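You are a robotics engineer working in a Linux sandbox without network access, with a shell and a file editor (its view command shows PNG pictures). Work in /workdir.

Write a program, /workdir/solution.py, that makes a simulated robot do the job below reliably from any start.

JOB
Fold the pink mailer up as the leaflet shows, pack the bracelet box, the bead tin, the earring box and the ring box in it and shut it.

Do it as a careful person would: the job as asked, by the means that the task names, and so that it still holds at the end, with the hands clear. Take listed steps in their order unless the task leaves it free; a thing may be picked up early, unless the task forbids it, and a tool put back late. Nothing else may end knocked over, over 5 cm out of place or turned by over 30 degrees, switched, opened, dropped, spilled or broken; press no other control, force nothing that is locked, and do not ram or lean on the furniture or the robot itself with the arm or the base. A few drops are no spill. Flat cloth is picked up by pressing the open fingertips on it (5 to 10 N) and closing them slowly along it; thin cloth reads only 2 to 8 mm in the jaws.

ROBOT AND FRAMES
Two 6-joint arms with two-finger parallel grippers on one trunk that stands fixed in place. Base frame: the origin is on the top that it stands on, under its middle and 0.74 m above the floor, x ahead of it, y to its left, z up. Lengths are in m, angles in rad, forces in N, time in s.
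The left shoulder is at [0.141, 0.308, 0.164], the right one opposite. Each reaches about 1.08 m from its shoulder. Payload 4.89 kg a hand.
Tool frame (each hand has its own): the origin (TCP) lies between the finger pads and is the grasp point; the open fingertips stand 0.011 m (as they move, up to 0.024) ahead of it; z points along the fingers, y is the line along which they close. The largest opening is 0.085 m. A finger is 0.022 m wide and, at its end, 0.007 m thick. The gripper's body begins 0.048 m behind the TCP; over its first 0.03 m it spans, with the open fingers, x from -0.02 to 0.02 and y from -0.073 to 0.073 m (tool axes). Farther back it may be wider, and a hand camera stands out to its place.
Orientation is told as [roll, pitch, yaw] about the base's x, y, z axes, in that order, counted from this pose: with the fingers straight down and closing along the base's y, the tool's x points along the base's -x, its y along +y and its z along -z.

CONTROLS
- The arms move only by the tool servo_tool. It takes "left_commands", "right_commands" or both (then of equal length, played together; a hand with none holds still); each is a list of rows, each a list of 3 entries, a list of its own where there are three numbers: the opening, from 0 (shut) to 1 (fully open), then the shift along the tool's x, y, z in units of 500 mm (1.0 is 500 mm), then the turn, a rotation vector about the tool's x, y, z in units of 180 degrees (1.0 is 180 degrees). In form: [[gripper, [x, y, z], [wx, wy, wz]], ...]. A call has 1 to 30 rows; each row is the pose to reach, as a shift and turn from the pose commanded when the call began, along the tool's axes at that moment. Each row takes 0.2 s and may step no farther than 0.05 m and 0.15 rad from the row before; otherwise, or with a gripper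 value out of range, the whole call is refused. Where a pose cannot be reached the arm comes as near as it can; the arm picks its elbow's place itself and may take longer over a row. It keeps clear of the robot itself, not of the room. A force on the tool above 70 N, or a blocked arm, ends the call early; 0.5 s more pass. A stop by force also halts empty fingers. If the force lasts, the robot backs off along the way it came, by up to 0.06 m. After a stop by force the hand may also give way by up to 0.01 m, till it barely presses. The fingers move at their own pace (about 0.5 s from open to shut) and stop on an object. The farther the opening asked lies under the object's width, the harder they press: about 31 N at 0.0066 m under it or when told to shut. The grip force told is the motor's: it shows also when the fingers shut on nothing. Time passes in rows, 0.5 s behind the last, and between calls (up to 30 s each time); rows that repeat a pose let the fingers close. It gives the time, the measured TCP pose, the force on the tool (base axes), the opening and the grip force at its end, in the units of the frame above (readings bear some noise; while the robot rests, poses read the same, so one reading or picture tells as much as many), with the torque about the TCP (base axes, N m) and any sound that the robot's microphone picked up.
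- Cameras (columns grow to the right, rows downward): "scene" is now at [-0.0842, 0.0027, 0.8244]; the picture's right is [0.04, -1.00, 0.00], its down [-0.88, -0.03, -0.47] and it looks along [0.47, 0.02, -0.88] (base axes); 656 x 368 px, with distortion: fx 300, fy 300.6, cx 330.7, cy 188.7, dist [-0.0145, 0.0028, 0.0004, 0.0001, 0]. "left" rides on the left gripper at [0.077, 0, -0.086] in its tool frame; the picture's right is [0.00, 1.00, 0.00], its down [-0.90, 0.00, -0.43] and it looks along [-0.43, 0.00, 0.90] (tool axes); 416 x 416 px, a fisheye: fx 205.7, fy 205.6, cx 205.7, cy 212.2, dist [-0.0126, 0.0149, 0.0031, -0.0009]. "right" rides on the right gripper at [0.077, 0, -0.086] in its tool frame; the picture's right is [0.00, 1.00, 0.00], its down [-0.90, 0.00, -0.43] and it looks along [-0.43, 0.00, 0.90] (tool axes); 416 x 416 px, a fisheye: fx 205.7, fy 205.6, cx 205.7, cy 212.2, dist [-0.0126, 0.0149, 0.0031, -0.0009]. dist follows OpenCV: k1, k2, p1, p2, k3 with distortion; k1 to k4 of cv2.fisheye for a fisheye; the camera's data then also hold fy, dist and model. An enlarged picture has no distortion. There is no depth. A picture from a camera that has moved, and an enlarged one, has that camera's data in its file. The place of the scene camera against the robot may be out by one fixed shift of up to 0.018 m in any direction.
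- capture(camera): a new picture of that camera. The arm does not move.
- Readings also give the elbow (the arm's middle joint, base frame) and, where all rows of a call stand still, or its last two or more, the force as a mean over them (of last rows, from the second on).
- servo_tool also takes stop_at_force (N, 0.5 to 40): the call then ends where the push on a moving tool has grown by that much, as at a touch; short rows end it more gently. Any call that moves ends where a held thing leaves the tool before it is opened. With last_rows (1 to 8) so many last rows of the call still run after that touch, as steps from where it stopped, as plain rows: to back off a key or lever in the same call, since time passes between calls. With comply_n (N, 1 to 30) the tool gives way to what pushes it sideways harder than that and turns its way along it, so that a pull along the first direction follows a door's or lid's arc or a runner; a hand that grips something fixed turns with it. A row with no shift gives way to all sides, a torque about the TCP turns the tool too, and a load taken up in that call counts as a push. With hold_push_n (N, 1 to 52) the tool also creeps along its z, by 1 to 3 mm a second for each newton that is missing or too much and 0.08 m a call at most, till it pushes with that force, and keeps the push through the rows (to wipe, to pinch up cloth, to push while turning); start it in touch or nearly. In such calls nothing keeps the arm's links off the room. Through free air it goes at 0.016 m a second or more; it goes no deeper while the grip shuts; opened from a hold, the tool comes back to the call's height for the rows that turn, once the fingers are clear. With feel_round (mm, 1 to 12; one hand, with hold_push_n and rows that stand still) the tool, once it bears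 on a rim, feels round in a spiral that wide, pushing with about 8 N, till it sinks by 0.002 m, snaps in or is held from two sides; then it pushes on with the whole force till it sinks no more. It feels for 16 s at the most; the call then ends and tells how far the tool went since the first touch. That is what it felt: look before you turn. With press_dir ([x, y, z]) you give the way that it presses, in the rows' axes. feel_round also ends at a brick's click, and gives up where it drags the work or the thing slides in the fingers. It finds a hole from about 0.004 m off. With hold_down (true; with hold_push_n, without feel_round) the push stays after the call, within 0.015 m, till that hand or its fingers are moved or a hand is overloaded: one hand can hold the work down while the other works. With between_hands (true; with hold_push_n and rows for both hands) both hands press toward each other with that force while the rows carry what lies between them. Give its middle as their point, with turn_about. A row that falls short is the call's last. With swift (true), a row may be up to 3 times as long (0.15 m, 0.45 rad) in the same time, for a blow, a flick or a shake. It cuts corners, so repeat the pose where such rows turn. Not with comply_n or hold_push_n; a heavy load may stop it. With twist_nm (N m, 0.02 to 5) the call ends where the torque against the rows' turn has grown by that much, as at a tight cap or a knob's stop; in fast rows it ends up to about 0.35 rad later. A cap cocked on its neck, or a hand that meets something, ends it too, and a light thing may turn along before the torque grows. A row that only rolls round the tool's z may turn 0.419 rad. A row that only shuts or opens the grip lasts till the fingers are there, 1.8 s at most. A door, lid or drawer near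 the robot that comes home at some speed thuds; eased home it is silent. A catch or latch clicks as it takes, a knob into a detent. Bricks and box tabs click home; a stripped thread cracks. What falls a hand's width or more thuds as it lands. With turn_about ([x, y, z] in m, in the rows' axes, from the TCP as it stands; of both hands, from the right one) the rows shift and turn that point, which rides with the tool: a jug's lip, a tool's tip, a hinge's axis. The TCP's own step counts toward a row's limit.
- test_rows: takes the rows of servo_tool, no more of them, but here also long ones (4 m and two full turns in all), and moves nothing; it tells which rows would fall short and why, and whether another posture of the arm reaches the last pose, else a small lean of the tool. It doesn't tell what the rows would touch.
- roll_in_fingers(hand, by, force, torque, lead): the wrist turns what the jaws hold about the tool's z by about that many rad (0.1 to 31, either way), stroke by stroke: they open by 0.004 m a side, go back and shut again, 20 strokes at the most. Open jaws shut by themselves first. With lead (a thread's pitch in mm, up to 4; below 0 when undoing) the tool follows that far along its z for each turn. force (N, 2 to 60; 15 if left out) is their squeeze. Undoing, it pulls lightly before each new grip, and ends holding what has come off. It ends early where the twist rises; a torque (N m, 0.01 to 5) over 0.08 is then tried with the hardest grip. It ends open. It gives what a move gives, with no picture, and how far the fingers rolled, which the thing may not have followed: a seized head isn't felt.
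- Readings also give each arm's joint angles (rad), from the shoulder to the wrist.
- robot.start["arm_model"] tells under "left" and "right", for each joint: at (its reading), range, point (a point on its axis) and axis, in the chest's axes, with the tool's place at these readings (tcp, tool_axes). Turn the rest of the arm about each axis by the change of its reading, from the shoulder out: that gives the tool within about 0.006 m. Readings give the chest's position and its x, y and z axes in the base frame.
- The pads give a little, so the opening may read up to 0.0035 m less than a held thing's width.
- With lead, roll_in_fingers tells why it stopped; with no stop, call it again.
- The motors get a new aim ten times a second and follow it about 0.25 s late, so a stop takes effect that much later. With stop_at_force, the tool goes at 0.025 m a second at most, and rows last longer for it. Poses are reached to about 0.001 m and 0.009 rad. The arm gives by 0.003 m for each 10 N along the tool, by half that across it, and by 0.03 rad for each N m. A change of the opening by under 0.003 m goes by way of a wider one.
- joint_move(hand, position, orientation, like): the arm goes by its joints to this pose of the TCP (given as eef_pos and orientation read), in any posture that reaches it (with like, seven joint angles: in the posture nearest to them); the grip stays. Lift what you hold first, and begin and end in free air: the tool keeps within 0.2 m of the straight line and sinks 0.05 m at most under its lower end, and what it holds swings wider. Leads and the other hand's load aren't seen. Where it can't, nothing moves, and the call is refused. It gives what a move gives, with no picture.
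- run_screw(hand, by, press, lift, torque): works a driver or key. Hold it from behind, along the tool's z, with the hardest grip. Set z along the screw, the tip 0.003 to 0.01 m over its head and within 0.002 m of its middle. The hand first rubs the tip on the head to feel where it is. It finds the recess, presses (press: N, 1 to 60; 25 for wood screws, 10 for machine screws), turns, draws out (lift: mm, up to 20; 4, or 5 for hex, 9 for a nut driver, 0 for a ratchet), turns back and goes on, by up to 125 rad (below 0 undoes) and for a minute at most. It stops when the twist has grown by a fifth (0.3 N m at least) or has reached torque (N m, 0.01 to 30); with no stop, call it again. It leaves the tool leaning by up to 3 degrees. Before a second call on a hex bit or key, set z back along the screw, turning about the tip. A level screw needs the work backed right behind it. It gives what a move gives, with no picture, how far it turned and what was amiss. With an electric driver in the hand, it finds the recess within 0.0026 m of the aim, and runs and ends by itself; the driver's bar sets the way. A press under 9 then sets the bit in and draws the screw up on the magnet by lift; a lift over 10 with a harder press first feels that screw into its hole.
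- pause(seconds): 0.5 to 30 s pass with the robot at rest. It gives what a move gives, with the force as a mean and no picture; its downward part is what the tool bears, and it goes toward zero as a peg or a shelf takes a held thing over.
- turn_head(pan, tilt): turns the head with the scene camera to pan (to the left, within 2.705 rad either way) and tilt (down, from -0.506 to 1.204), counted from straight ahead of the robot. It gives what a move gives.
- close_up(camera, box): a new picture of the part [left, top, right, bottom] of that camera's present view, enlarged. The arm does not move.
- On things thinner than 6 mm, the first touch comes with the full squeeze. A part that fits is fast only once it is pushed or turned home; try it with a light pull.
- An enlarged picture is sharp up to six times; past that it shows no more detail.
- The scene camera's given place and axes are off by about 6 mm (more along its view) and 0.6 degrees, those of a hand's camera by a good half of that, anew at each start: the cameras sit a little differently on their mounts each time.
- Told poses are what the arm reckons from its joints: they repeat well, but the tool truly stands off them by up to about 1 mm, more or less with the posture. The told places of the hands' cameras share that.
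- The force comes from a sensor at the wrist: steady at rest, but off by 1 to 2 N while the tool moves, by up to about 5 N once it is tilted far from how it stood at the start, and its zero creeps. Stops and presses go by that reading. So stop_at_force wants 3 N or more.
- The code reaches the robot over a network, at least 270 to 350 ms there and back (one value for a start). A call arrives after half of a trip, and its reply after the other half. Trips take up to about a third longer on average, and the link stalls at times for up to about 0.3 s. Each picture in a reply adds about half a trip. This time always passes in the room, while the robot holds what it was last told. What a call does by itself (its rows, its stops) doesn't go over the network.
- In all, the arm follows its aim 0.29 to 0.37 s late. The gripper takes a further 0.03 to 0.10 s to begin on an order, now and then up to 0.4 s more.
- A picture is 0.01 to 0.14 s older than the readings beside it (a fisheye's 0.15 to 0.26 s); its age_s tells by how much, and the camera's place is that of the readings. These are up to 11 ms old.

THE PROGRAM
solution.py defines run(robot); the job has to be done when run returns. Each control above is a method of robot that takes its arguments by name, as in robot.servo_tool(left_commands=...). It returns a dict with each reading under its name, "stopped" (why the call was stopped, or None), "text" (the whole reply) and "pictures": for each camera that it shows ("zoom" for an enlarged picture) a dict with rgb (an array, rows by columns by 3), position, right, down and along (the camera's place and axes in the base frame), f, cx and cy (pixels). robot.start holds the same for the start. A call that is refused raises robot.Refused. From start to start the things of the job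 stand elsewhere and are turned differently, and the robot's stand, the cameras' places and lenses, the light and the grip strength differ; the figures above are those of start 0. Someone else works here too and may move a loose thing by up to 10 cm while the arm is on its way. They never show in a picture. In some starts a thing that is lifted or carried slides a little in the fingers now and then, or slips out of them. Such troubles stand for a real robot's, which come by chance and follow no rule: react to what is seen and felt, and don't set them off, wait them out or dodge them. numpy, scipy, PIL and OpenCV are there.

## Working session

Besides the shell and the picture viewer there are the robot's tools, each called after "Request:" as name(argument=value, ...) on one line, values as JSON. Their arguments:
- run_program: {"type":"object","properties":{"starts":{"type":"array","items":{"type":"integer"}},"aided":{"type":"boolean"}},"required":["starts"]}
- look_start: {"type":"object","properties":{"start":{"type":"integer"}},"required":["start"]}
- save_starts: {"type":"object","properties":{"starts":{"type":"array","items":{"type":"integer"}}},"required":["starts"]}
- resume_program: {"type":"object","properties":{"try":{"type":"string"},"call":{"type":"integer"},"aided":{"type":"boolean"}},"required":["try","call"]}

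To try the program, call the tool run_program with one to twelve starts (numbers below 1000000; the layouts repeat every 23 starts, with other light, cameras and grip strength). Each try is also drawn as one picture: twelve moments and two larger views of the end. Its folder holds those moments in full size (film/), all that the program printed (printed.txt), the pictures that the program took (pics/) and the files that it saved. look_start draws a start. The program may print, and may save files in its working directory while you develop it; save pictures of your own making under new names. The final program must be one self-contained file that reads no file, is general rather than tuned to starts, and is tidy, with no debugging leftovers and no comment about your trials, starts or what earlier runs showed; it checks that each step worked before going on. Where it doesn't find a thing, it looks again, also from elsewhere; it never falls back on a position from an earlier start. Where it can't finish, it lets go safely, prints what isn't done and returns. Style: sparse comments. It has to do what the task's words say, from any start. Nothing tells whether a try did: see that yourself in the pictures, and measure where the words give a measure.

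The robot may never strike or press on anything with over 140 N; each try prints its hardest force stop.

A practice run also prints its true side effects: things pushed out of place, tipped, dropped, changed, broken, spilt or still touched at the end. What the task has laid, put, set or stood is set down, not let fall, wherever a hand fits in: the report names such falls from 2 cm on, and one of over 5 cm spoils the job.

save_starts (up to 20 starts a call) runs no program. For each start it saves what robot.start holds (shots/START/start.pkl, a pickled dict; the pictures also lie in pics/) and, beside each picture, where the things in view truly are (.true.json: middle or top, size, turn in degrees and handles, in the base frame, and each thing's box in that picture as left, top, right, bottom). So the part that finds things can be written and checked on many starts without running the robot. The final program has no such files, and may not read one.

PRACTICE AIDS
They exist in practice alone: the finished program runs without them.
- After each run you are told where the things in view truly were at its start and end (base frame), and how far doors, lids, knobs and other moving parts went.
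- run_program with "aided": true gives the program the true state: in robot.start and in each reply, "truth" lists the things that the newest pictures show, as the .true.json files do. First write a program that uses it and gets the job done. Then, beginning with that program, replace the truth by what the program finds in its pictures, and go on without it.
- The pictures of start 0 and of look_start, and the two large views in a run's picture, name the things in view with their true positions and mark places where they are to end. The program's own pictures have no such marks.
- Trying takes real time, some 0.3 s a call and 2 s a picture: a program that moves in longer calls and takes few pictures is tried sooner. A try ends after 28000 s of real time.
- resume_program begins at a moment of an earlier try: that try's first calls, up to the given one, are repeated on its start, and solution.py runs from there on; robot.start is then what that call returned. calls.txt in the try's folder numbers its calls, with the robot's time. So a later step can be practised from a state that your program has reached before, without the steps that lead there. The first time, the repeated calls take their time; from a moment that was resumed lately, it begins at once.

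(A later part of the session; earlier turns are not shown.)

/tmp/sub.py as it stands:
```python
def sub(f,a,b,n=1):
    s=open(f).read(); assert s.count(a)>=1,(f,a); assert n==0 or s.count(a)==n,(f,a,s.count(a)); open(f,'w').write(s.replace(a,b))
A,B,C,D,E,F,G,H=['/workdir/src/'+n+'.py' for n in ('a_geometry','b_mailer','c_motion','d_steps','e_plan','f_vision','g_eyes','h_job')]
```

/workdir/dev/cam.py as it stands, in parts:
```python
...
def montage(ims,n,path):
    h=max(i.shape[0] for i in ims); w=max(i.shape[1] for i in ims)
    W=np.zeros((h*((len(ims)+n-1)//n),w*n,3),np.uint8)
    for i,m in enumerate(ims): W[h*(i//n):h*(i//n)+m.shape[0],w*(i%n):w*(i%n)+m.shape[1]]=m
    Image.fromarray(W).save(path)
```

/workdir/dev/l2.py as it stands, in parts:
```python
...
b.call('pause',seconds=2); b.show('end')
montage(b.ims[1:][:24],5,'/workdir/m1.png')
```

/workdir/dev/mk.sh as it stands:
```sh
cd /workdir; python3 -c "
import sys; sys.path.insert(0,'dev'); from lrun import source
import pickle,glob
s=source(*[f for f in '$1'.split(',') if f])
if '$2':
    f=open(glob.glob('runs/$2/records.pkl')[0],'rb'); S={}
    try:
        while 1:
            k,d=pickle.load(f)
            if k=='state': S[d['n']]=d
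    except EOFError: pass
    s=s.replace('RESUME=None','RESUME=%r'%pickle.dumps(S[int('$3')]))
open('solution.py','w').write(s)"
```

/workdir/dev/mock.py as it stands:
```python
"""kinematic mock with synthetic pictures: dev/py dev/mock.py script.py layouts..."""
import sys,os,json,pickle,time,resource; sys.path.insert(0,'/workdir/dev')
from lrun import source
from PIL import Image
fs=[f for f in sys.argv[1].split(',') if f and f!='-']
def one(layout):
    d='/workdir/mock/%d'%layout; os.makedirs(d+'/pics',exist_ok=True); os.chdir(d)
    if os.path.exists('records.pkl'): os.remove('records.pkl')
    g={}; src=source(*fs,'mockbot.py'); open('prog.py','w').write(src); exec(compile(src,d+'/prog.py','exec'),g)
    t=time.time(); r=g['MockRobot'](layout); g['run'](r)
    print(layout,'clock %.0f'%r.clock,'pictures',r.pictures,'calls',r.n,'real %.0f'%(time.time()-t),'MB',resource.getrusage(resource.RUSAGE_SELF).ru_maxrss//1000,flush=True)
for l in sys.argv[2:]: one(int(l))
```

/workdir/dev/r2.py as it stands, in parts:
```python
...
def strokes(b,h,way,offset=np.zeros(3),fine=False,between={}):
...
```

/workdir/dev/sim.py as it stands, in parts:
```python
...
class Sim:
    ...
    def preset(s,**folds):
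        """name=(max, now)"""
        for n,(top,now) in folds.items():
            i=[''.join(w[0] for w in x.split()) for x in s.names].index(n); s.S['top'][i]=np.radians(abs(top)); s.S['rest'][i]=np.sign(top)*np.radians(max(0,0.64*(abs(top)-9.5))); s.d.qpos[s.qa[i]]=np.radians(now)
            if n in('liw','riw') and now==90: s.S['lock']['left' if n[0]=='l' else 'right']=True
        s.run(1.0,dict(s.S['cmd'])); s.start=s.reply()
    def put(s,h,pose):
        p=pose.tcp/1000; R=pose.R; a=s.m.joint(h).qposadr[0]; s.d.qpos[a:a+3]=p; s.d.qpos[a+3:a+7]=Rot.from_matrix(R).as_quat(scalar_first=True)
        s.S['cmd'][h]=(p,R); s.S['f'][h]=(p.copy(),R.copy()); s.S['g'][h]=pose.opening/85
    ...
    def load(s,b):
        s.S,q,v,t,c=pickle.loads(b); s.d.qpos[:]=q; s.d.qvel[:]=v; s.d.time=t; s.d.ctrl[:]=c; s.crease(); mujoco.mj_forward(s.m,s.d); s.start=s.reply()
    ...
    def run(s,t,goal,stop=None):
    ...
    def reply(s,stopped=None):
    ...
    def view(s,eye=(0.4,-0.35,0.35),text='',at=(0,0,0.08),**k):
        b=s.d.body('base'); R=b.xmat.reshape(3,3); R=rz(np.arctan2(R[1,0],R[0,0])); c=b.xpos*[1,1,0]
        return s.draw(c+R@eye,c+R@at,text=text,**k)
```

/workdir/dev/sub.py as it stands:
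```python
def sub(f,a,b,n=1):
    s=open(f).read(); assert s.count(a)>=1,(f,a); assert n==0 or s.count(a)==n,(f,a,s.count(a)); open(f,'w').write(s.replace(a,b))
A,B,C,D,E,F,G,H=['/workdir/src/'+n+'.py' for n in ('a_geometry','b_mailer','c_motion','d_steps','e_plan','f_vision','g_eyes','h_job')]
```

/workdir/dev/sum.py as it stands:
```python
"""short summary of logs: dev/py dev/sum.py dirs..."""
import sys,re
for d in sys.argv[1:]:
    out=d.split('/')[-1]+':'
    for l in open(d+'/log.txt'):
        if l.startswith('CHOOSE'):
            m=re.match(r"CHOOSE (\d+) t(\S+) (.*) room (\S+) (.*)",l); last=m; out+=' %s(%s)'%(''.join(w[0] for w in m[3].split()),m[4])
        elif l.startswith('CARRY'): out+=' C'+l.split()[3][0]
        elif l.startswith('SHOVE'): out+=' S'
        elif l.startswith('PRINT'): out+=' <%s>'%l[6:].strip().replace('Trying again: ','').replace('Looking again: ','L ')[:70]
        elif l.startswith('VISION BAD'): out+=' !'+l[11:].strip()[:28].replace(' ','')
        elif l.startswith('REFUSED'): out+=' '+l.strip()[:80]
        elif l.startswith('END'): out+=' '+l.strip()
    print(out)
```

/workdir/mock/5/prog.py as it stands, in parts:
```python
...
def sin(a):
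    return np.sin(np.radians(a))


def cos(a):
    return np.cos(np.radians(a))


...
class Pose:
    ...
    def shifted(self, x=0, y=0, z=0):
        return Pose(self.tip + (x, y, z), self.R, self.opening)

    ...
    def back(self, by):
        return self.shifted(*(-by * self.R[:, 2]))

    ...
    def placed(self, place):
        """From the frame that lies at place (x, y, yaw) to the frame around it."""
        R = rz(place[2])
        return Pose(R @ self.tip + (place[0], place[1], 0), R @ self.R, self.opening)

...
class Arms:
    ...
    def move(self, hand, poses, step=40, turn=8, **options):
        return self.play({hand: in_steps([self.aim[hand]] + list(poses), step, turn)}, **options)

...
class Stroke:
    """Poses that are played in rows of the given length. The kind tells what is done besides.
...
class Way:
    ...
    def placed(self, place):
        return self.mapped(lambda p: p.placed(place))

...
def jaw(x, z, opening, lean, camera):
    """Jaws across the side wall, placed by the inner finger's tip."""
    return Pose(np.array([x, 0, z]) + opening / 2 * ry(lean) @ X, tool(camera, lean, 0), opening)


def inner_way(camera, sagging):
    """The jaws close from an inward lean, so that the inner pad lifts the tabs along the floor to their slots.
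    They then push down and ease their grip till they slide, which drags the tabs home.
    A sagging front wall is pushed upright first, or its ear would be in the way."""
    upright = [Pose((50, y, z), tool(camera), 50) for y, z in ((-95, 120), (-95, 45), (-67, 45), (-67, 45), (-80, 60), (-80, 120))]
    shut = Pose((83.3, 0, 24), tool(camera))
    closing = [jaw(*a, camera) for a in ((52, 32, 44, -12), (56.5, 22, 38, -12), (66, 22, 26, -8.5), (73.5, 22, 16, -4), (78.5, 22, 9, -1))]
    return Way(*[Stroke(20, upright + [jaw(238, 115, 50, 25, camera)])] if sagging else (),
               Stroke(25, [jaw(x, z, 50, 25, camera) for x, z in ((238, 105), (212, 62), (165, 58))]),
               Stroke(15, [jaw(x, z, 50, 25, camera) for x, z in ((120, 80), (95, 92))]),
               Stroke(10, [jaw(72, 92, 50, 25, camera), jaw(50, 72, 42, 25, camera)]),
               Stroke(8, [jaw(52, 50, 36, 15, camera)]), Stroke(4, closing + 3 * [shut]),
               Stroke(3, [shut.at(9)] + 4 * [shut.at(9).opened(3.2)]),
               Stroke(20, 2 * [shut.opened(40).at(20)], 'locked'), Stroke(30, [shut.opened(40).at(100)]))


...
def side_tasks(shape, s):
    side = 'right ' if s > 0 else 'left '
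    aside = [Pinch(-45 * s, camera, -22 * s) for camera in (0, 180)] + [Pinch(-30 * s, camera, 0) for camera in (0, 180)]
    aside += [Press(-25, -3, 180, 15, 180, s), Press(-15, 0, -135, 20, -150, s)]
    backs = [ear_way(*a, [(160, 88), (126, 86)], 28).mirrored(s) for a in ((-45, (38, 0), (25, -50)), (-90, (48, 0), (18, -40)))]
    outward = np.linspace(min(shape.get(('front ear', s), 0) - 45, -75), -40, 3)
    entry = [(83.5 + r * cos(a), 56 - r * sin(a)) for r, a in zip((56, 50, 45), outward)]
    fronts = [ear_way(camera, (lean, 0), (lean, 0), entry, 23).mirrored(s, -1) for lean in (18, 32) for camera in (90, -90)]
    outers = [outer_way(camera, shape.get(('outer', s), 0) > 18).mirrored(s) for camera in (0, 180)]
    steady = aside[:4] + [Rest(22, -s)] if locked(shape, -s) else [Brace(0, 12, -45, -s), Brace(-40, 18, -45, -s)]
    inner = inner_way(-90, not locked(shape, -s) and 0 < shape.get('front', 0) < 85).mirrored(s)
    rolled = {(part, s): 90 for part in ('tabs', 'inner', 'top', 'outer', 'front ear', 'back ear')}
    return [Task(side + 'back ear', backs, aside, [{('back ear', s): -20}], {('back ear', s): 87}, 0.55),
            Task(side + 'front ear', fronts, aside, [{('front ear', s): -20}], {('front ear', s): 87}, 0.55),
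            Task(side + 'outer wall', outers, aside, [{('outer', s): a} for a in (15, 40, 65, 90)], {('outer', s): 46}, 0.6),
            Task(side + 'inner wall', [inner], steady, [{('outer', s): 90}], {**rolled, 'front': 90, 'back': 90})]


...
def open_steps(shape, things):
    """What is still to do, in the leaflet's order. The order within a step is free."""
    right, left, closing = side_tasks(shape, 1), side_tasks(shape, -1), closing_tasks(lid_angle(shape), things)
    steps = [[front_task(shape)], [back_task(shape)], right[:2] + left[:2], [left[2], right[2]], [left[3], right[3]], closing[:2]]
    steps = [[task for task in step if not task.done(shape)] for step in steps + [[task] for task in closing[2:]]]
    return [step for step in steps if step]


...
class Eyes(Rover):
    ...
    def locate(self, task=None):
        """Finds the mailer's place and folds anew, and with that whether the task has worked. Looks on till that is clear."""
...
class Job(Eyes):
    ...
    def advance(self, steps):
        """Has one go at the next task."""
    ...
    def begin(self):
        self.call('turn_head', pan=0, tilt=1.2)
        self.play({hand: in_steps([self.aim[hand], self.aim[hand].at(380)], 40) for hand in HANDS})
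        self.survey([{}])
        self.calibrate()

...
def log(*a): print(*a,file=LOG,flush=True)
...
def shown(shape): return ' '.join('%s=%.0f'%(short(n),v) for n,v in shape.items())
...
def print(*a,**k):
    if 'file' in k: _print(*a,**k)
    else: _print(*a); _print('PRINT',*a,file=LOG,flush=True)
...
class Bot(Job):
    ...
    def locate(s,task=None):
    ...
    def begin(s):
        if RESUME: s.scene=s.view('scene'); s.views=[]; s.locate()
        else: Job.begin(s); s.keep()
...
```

```bash
cd /workdir; python3 - <<'EOF'
import glob,re
for f in sorted(glob.glob('runs/04[245]_start*/log.txt')):
    L=open(f).read().split('CHOOSE'); out=[]
    for b in L:
        if 'inner wall room' in b.split('\n')[0] and ' follow ' in b:
            h=b.split('\n')[0]; s=h.split(' inner')[0].split()[-1][0]
            sq=[l for l in b.split('\n') if ' follow ' in l and re.search(r' 2[345]\.\d\] F.*w[567]$',l)]
            t=[re.findall(s+r't=(-?\d+)',l) for l in sq]
            out.append('%s:%s n%d t%s c%d'%(s,h.split("'")[-2][0],len(sq),t[0][0] if t and t[0] else '?',b.count('click')))
    print(f[5:17].rstrip('/l'),' | '.join(out))
EOF
```

```text
042_start29 
042_start34 
042_start36 l:B n1 t73 c2 | r:R n1 t72 c2
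042_start38 l:B n1 t84 c2 | r:P n1 t73 c2
042_start43 l:B n1 t78 c2 | r:R n0 t? c2
042_start44 l:B n0 t? c2 | r:P n1 t75 c2
042_start53 l:B n1 t74 c2 | r:R n1 t78 c2
042_start55 l:B n1 t76 c2 | r:P n1 t84 c2
042_start63 l:B n1 t72 c2 | r:R n1 t75 c2
042_start70 r:B n1 t72 c2 | l:P n0 t? c2
042_start72 r:B n1 t73 c2 | l:P n0 t? c2
042_start79 l:B n3 t? c0 | l:B n2 t80 c2 | r:P n1 t73 c2
044_start115 l:B n1 t73 c2 | r:P n1 t79 c2
044_start120 
044_start121 r:B n2 t72 c2 | l:R n1 t73 c2
044_start123 l:B n1 t73 c2 | r:P n0 t? c2
044_start124 r:B n1 t72 c2 | l:R n0 t? c2
044_start126 l:B n0 t? c2 | r:P n1 t74 c2
044_start128 r:B n0 t? c2 | l:R n1 t73 c2
044_start131 l:B n1 t73 c2 | r:P n1 t73 c2
044_start132 r:B n1 t74 c2 | l:P n1 t72 c2
044_start133 l:B n0 t? c2 | r:R n1 t72 c2
044_start134 l:B n1 t73 c2 | r:R n0 t? c2
044_start136 l:B n0 t? c2 | r:P n1 t74 c2
045_start139 r:B n1 t72 c2 | l:R n0 t? c2
045_start140 l:B n1 t73 c2 | r:P n1 t73 c2
045_start141 l:B n0 t? c2 | r:R n1 t78 c2
045_start142 l:B n1 t74 c2 | r:P n1 t80 c2
045_start143 r:B n0 t? c2 | l:R n1 t73 c2
045_start145 l:B n1 t72 c2 | r:R n0 t? c2
045_start148 r:B n1 t74 c2 | l:P n1 t74 c2
045_start150 l:B n1 t73 c2 | r:P n3 t53 c0 | r:R n0 t? c0 | r:P n0 t? c0 | r:R n0 t? c0 | r:P n0 t? c0
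045_start152 r:B n1 t74 c2 | l:R n0 t? c2
045_start153 l:B n0 t? c2 | r:P n1 t79 c2
045_start158 l:B n1 t72 c2 | r:R n0 t? c0 | r:R n0 t? c0
045_start160 l:B n0 t? c2 | r:P n0 t? c2
```

```bash
cd /workdir; cat > /tmp/e2.py <<'EOF'
from sub import *
sub(D, '''def inner_way(camera, sagging):
    """The jaws close from an inward lean, so that the inner pad lifts the tabs along the floor to their slots.
    They then push down and ease their grip till they slide, which drags the tabs home.
    A sagging front wall is pushed upright first, or its ear would be in the way."""
''', '''def inner_way(camera, outer, sagging):
    """The inner finger follows the flap's edge up on its arc, so that the edge stays near its tip, and rolls the flap over.
    The jaws close from an inward lean, so that the inner pad lifts the tabs along the floor to their slots.
    They then push down and ease their grip till they slide, which drags the tabs home.
    A sagging front wall is pushed upright first, or its ear would be in the way."""
    arc = [jaw(85.4 + 128 * cos(a), 128 * sin(a) - 17.5, opening, 25, camera)
           for a, opening in ((np.clip(outer - 12, 18, 30), 30), (34, 34), (44, 42), (54, 50), (64, 50))]
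''')
sub(D, '''               Stroke(25, [jaw(x, z, 50, 25, camera) for x, z in ((238, 105), (212, 62), (165, 58))]),
               Stroke(15, [jaw(x, z, 50, 25, camera) for x, z in ((120, 80), (95, 92))]),
''', '''               Stroke(25, [arc[0].back(65).shifted(15), arc[0]]), Stroke(15, arc[1:] + [jaw(95, 92, 50, 25, camera)]),
''')
sub(D, "inner = inner_way(-90, not locked", "inner = inner_way(-90, shape.get(('outer', s), 0), not locked")
EOF
python3 /tmp/e2.py
cat > dev/i1.py <<'EOF'
import sys; from lrun import *
from sim import Sim; from cam import montage
import numpy as np
g=load(); ims=[]
for true,seen in ((24,29),(30,30),(35,40),(40,40),(48,40)):
    s=Sim(12,mailer=(0.3,-0.1,0),mu_pad=0.8,mu_card=0.8,free=True)
    s.preset(fw=(148,88),bw=(150,88),rfe=(147,88),lfe=(147,88),rbe=(147,88),lbe=(147,88),row=(true/0.64+9.5,true))
    way=g['inner_way'](-90,seen,False).placed((300,-100,0))
    s.put('right',way.poses[0]); s.run(0.6,dict(s.S['cmd'])); s.start=s.reply()
    a=g['Arms'](s); out=[]
    def ang(): return ' '.join('%.0f'%t['now'] for t in a.reply['truth'] if t['name'][12:] in('right outer wall','right wall top','right inner wall'))
    out.append(ang())
    for st in way.strokes[:2]:
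        for p in st.poses:
            t=a.move('right',[p],st.step); out.append(ang()+('*' if 'heel' in t or 'outer/' in t else ''))
            if true==30: ims.append(s.view((0.13,-0.45,0.09),ang(),at=(0.14,0,0.08),w=300,h=240,f=480))
    print(true,seen,' | '.join(out))
montage(ims,4,'/workdir/m1.png')
EOF
dev/py dev/i1.py
```

```text
24 29 21 0 0 | 21 0 0 | 21 1 1 | 30 3 3 | 34 4 3 | 36 4 3 | 36 4 3 | 38 4 3
30 30 27 0 0 | 27 0 0 | 27 0 0 | 32 3 2 | 40 4 3 | 44 4 3 | 45 4 3 | 47 4 4
35 40 32 0 0 | 32 0 0 | 32 0 0 | 35 2 2 | 43 3 3 | 50 4 4 | 54 4 4 | 56 4 3
40 40 37 0 0 | 37 0 0 | 37 0 0 | 37 1 1 | 44 2 2 | 52 3 3 | 58 3 3 | 65 3 3
48 40 45 0 0 | 45 0 0 | 45 0 0 | 45 0 0 | 46 1 1 | 54 2 2 | 63 3 3 | 87 5 4
```

View /workdir/m1.png

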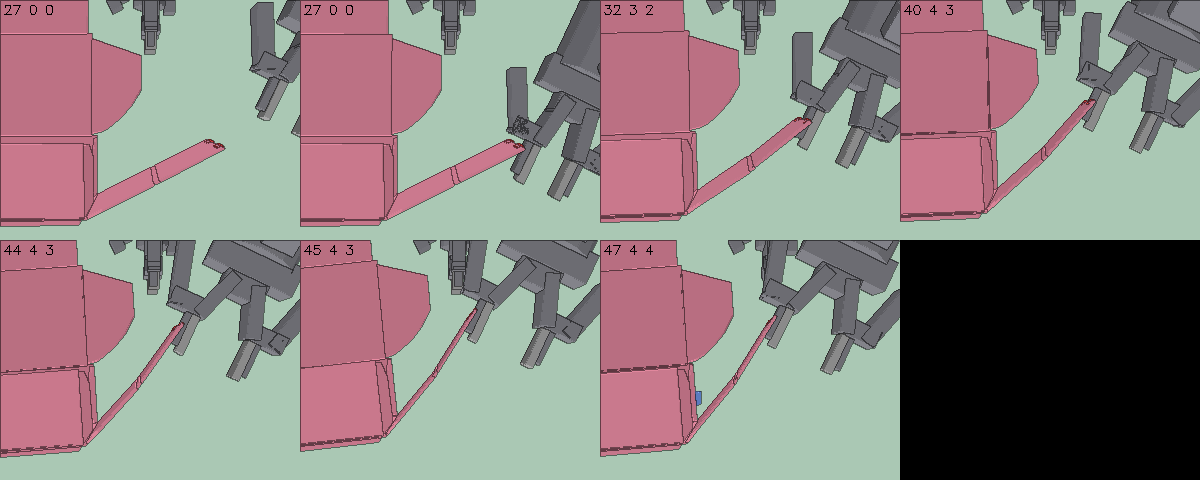

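```bash
cd /workdir; sed -i "s/    s.preset(fw/    s.m.body('base').mass=3; s.m.body('base').inertia[:]=0.01; import mujoco; q=s.d.qpos.copy(); mujoco.mj_setConst(s.m,s.d); s.d.qpos[:]=q\n    s.preset(fw/" dev/i1.py; dev/py dev/i1.py
```

```text
24 29 19 -0 0 | 19 -0 -0 | 32 -17 -19 | 52 -14 -28 | 64 -14 -30 | 75 -14 -31 | 86 -14 -31 | 124 -14 -62
30 30 25 -0 0 | 24 -0 0 | 24 -0 -0 | 35 2 2 | 44 3 3 | 52 5 4 | 62 6 5 | 87 5 4
35 40 30 -0 0 | 29 -0 0 | 3 20 28 | 10 19 29 | 21 20 29 | 32 20 28 | 43 19 28 | 53 46 31
40 40 35 0 0 | 34 -0 0 | 34 -0 0 | 37 1 0 | 45 2 2 | 54 3 3 | 64 4 4 | 87 5 4
48 40 43 0 0 | 43 0 0 | 42 0 0 | 42 -0 0 | 46 1 1 | 55 2 2 | 65 3 3 | 87 4 4
```

```bash
cd /workdir; grep -h -A4 "CHOOSE.*inner wall room [0-9]" runs/04[245]_start*/log.txt | grep "^CONFIRM" | sed 's/.*| wrong//; s/| true.*//' | grep -o "[lr]o=[-0-9]*" | tr '\n' ' '; echo; cat > /tmp/e3.py <<'EOF'
from sub import *
sub(D, '''    arc = [jaw(85.4 + 128 * cos(a), 128 * sin(a) - 17.5, opening, 25, camera)
           for a, opening in ((np.clip(outer - 12, 18, 30), 30), (34, 34), (44, 42), (54, 50), (64, 50))]
''', '''    arc = [jaw(90 + 128 * cos(a), 128 * sin(a) - 19, min(1.2 * a - 8, 50), 25, camera) for a in np.linspace(np.clip(outer - 14, 16, 28), 64, 5)]
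''')
EOF
python3 /tmp/e3.py; sed -i 's/for true,seen in (.*:$/for true,seen in ((27,29),(30,30),(32,34),(35,40),(40,40),(45,40),(53,40),(50,46)):/' dev/i1.py; dev/py dev/i1.py; dev/py - <<'EOF'
import pickle,glob,numpy as np
for f in sorted(glob.glob('runs/045_start*/records.pkl')):
    F=open(f,'rb'); out=[]
    try:
        while 1:
            k,d=pickle.load(F)
            if k=='fit' and d['tag']=='confirm':
                for s in (1,-1):
                    n=('outer',s)
                    if 15<d['angles'].get(n,0)<60 and ('tabs',s) not in d['shape']: out.append('%.0f/%.0f%s'%(d['shape'].get(n,0),d['angles'][n],'' if n in d['fresh'] else '?'))
    except EOFError: pass
    print(f[5:17],*out[:14])
EOF
```

```text
27 29 22 -0 0 | 22 -0 0 | 21 -0 -0 | 27 1 1 | 38 3 3 | 48 5 4 | 60 6 5 | 87 5 4
30 30 25 -0 0 | 24 -0 0 | 24 -0 -0 | 28 1 1 | 38 3 2 | 49 4 4 | 60 5 5 | 87 5 4
32 34 27 -0 0 | 26 -0 0 | 26 -0 0 | 31 1 1 | 40 3 2 | 50 4 4 | 60 5 5 | 87 5 4
35 40 30 -0 0 | 29 -0 0 | 29 -0 0 | 35 1 1 | 43 3 2 | 52 4 4 | 61 5 4 | 87 5 4
40 40 35 0 0 | 34 -0 0 | 34 -0 0 | 36 0 0 | 44 2 2 | 52 3 3 | 61 4 3 | 87 5 4
45 40 40 0 0 | 39 0 0 | 39 -0 0 | 39 -0 0 | 45 1 1 | 53 2 2 | 62 3 3 | 87 5 4
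53 40 48 0 0 | 48 0 0 | 47 0 0 | 47 0 0 | 47 0 0 | 54 1 1 | 63 2 2 | 88 4 3
50 46 45 0 0 | 45 0 0 | 44 0 0 | 44 0 0 | 46 0 0 | 54 2 1 | 63 2 2 | 87 4 4
045_start139 42/41 42/41 43/41 39/40 37/40 41/40
045_start140 44/40 42/40 39/40 41/40 39/40?
045_start141 42/41 41/40 38/41 41/40 41/41 42/40 36/38? 37/38?
045_start142 42/41 43/41 41/40 42/41
045_start143 41/40 40/40 43/40 39/40 39/40 39/40
045_start145 41/40 41/40 41/40 42/40 40/40 42/40? 39/40 38/40?
045_start148 39/40 42/40 43/41 40/40 38/40 39/39
045_start150 42/40 41/40 41/40 32/32? 47/52 39/41 38/41 40/41 39/41?
045_start152 42/41 42/40 41/40 40/40 41/40
045_start153 41/40 41/40 41/40 40/40 39/40 40/40 38/40 44/40?
045_start158 41/40 41/40 40/40 41/40 40/40 40/40 29/30 31/30? 26/37?
045_start160 42/40 42/41 41/40 37/38?
```

```bash
cd /workdir; cat > dev/one.py <<'EOF'

def script(b):
    b.begin()
    steps=open_steps(b.shape,b.things); b.advance(steps); b.locate(b.task)
    print('shape',shown(b.shape)); b.planner=None
EOF
bash dev/mk.sh "one.py" 045_start150 243
```

```text
(no output)
```

Request:
resume_program(try="045_start150", call=243, aided=true)

```text
start 150: the program ran to its end; ended at 587 s after 23 calls; force stops 0; side effects: none; picture: runs/046_start150/film.png
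truly, at the start (base frame, m): pink mailer middle [0.247, -0.132, 0.001], turned 93.0 degrees; bracelet box middle [0.273, 0.222, 0.016], turned -104.0 degrees; pink mailer inside top [0.243, -0.133, 0.002], turned 93.0 degrees; bead tin middle [0.198, 0.238, 0.017], turned -107.0 degrees; earring box middle [0.12, 0.255, 0.017], turned -98.0 degrees; ring box middle [0.042, 0.273, 0.017], turned -106.0 degrees; pink mailer right front ear middle [0.327, -0.02, 0.001], turned to -0.0 degrees (shut 90.0, open 0.0); pink mailer front wall middle [0.334, -0.128, 0.001], turned to 0.0 degrees (shut 90.0, open 0.0); pink mailer left front ear middle [0.338, -0.236, 0.001], turned to -0.0 degrees (shut 90.0, open 0.0); pink mailer right outer wall middle [0.242, -0.016, 0.001], turned to -0.0 degrees (shut 90.0, open 0.0); pink mailer right wall top middle [0.24, 0.018, 0.001], turned to 0.0 degrees (shut 90.0, open 0.0); pink mailer right inner wall middle [0.239, 0.051, 0.001], turned to 0.0 degrees (shut 90.0, open 0.0); order tray middle [0.154, 0.248, 0.006], turned -102.0 degrees
truly, at the end (base frame, m): pink mailer middle [0.271, -0.183, 0.001], turned -65.0 degrees; bracelet box middle [0.273, 0.222, 0.016], turned -104.0 degrees; pink mailer inside top [0.275, -0.181, 0.002], turned -65.0 degrees; bead tin middle [0.198, 0.238, 0.017], turned -107.0 degrees; earring box middle [0.12, 0.255, 0.017], turned -98.0 degrees; ring box middle [0.042, 0.273, 0.017], turned -106.0 degrees; pink mailer right wall top middle [0.306, -0.259, 0.063], turned to 91.9 degrees (shut 90.0, open 0.0); pink mailer left wall top middle [0.236, -0.107, 0.063], turned to 87.8 degrees (shut 90.0, open 0.0); pink mailer right lid wing middle [0.39, -0.239, 0.11], turned to 0.1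 degrees (shut 90.0, open 0.0); pink mailer right inner wall middle [0.305, -0.257, 0.032], turned to 88.5 degrees (shut 90.0, open 0.0); pink mailer right outer wall middle [0.307, -0.261, 0.032], turned to 89.6 degrees (shut 90.0, open 0.0); pink mailer right front ear middle [0.277, -0.272, 0.03], turned to 89.5 degrees (shut 90.0, open 0.0); pink mailer left inner wall middle [0.237, -0.109, 0.033], turned to 92.3 degrees (shut 90.0, open 0.0); pink mailer left outer wall middle [0.235, -0.105, 0.032], turned to 89.6 degrees (shut 90.0, open 0.0); pink mailer lid middle [0.347, -0.148, 0.109], turned to -33.5 degrees (shut 90.0, open 0.0); pink mailer front wall middle [0.22, -0.206, 0.032], turned to 90.1 degrees (shut 90.0, open 0.0)
truly, parts that move: pink mailer right front ear turns from 90 (shut) to 0 (open) degrees: -0 at the start, -20.9 to 147.7 on the way, 89.5 at the end; pink mailer front wall turns from 90 (shut) to 0 (open) degrees: 0 at the start, 0 to 146.7 on the way, 90.1 at the end; pink mailer left front ear turns from 90 (shut) to 0 (open) degrees: -0 at the start, -20.9 to 147.7 on the way, 89.5 at the end; pink mailer right outer wall turns from 90 (shut) to 0 (open) degrees: -0 at the start, -0 to 90.4 on the way, 89.6 at the end; pink mailer right wall top turns from 90 (shut) to 0 (open) degrees: 0 at the start, 0 to 101.1 on the way, 91.9 at the end; pink mailer right inner wall turns from 90 (shut) to 0 (open) degrees: 0 at the start, 0 to 106.8 on the way, 88.5 at the end; pink mailer right back ear turns from 90 (shut) to 0 (open) degrees: 0 at the start, -12.5 to 145.2 on the way, 89.5 at the end; pink mailer back wall turns from 90 (shut) to 0 (open) degrees: -0 at the start, -0 to 144.1 on the way, 91.2 at the end
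shape f=91 rfe=90 lfe=90 b=91 l=-34 rbe=90 lbe=90 lo=90 ro=90 lt=90 li=90 lt=90 rt=90 ri=90 rt=90
```

```bash
cd /workdir; cat dev/mk.sh; cat dev/mocks.sh; ls src bak runs | tail -80; wc -l src/*
```

```text
cd /workdir; python3 -c "
import sys; sys.path.insert(0,'dev'); from lrun import source
import pickle,glob
s=source(*[f for f in '$1'.split(',') if f])
if '$2':
    f=open(glob.glob('runs/$2/records.pkl')[0],'rb'); S={}
    try:
        while 1:
            k,d=pickle.load(f)
            if k=='state': S[d['n']]=d
    except EOFError: pass
    s=s.replace('RESUME=None','RESUME=%r'%pickle.dumps(S[int('$3')]))
open('solution.py','w').write(s)"
cd /workdir; echo "$@" | tr ' ' '\n' | xargs -P${P:-1} -I{} dev/py dev/mock.py - {} 2>&1 | grep -E 'clock|Error' | sort -n | tr '\n' ';'; echo; dev/py dev/sum.py $(for l in "$@"; do echo mock/$l; done)
038_start19
038_start2
038_start20
038_start21
038_start3
038_start4
038_start5
039_start23
039_start24
039_start32
039_start35
039_start48
039_start49
039_start56
039_start60
039_start7
039_start73
039_start74
039_start8
040_start8
041_start25
041_start26
041_start27
041_start28
041_start30
041_start33
041_start37
041_start40
041_start41
041_start45
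041_start47
041_start81
042_start29
042_start34
042_start36
042_start38
042_start43
042_start44
042_start53
042_start55
042_start63
042_start70
042_start72
042_start79
043_start63
044_start115
044_start120
044_start121
044_start123
044_start124
044_start126
044_start128
044_start131
044_start132
044_start133
044_start134
044_start136
045_start139
045_start140
045_start141
045_start142
045_start143
045_start145
045_start148
045_start150
045_start152
045_start153
045_start158
045_start160
046_start150

src:
a_geometry.py
b_mailer.py
c_motion.py
d_steps.py
e_plan.py
f_vision.py
g_eyes.py
h_job.py
  276 src/a_geometry.py
   72 src/b_mailer.py
  172 src/c_motion.py
  367 src/d_steps.py
  235 src/e_plan.py
  328 src/f_vision.py
  223 src/g_eyes.py
  313 src/h_job.py
 1986 total
```

```bash
cd /workdir; cp -r src bak/src_047; P=2 bash dev/mocks.sh 5 20 2 12
```

```text
2 clock 746 pictures 106 calls 376 real 78 MB 261;5 clock 874 pictures 126 calls 450 real 137 MB 295;12 clock 763 pictures 106 calls 379 real 84 MB 263;20 clock 923 pictures 126 calls 462 real 125 MB 257;
5: fw(-20) S fw(-3) S fw(2) bw(-18) Cr bw(14) rbe(-20) Cr rbe(23) rfe(16) lbe(-20) Cr lbe(13) lfe(-20) Cr lfe(9) low(8) row(12) liw(8) riw(-20) Cr riw(22) rw(12) lw(25) t(24) bb(18) bt(25) eb(21) rb(10) l(-20) Cr l(14) <The mailer is folded, packed and shut.> END 448 t864/136/109
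20: fw(-20) S fw(-2) Cr fw(25) bw(-20) Cr bw(15) rbe(-20) Cr rbe(25) rfe(11) lbe(-20) Cr lbe(16) lfe(22) low(22) row(-20) Cr row(20) liw(7) riw(20) rw(3) lw(12) t(24) bb(14) bt(25) eb(25) rb(24) l(-20) Cr l(12) <The mailer is folded, packed and shut.> END 460 t914/125/96
2: fw(25) bw(-20) Cr bw(17) rfe(6) lbe(13) lfe(16) rbe(-20) Cr rbe(15) low(9) row(7) liw(7) riw(7) rw(6) lw(6) t(6) bb(4) bt(4) eb(4) rb(4) l(4) <The mailer is folded, packed and shut.> END 374 t736/78/66
12: fw(25) bw(-17) Cr bw(25) rfe(12) lbe(24) lfe(25) rbe(-20) Cr rbe(14) low(14) row(14) liw(16) riw(20) rw(16) lw(17) t(15) bb(14) bt(15) eb(15) rb(15) l(15) <The mailer is folded, packed and shut.> END 377 t752/84/67
```

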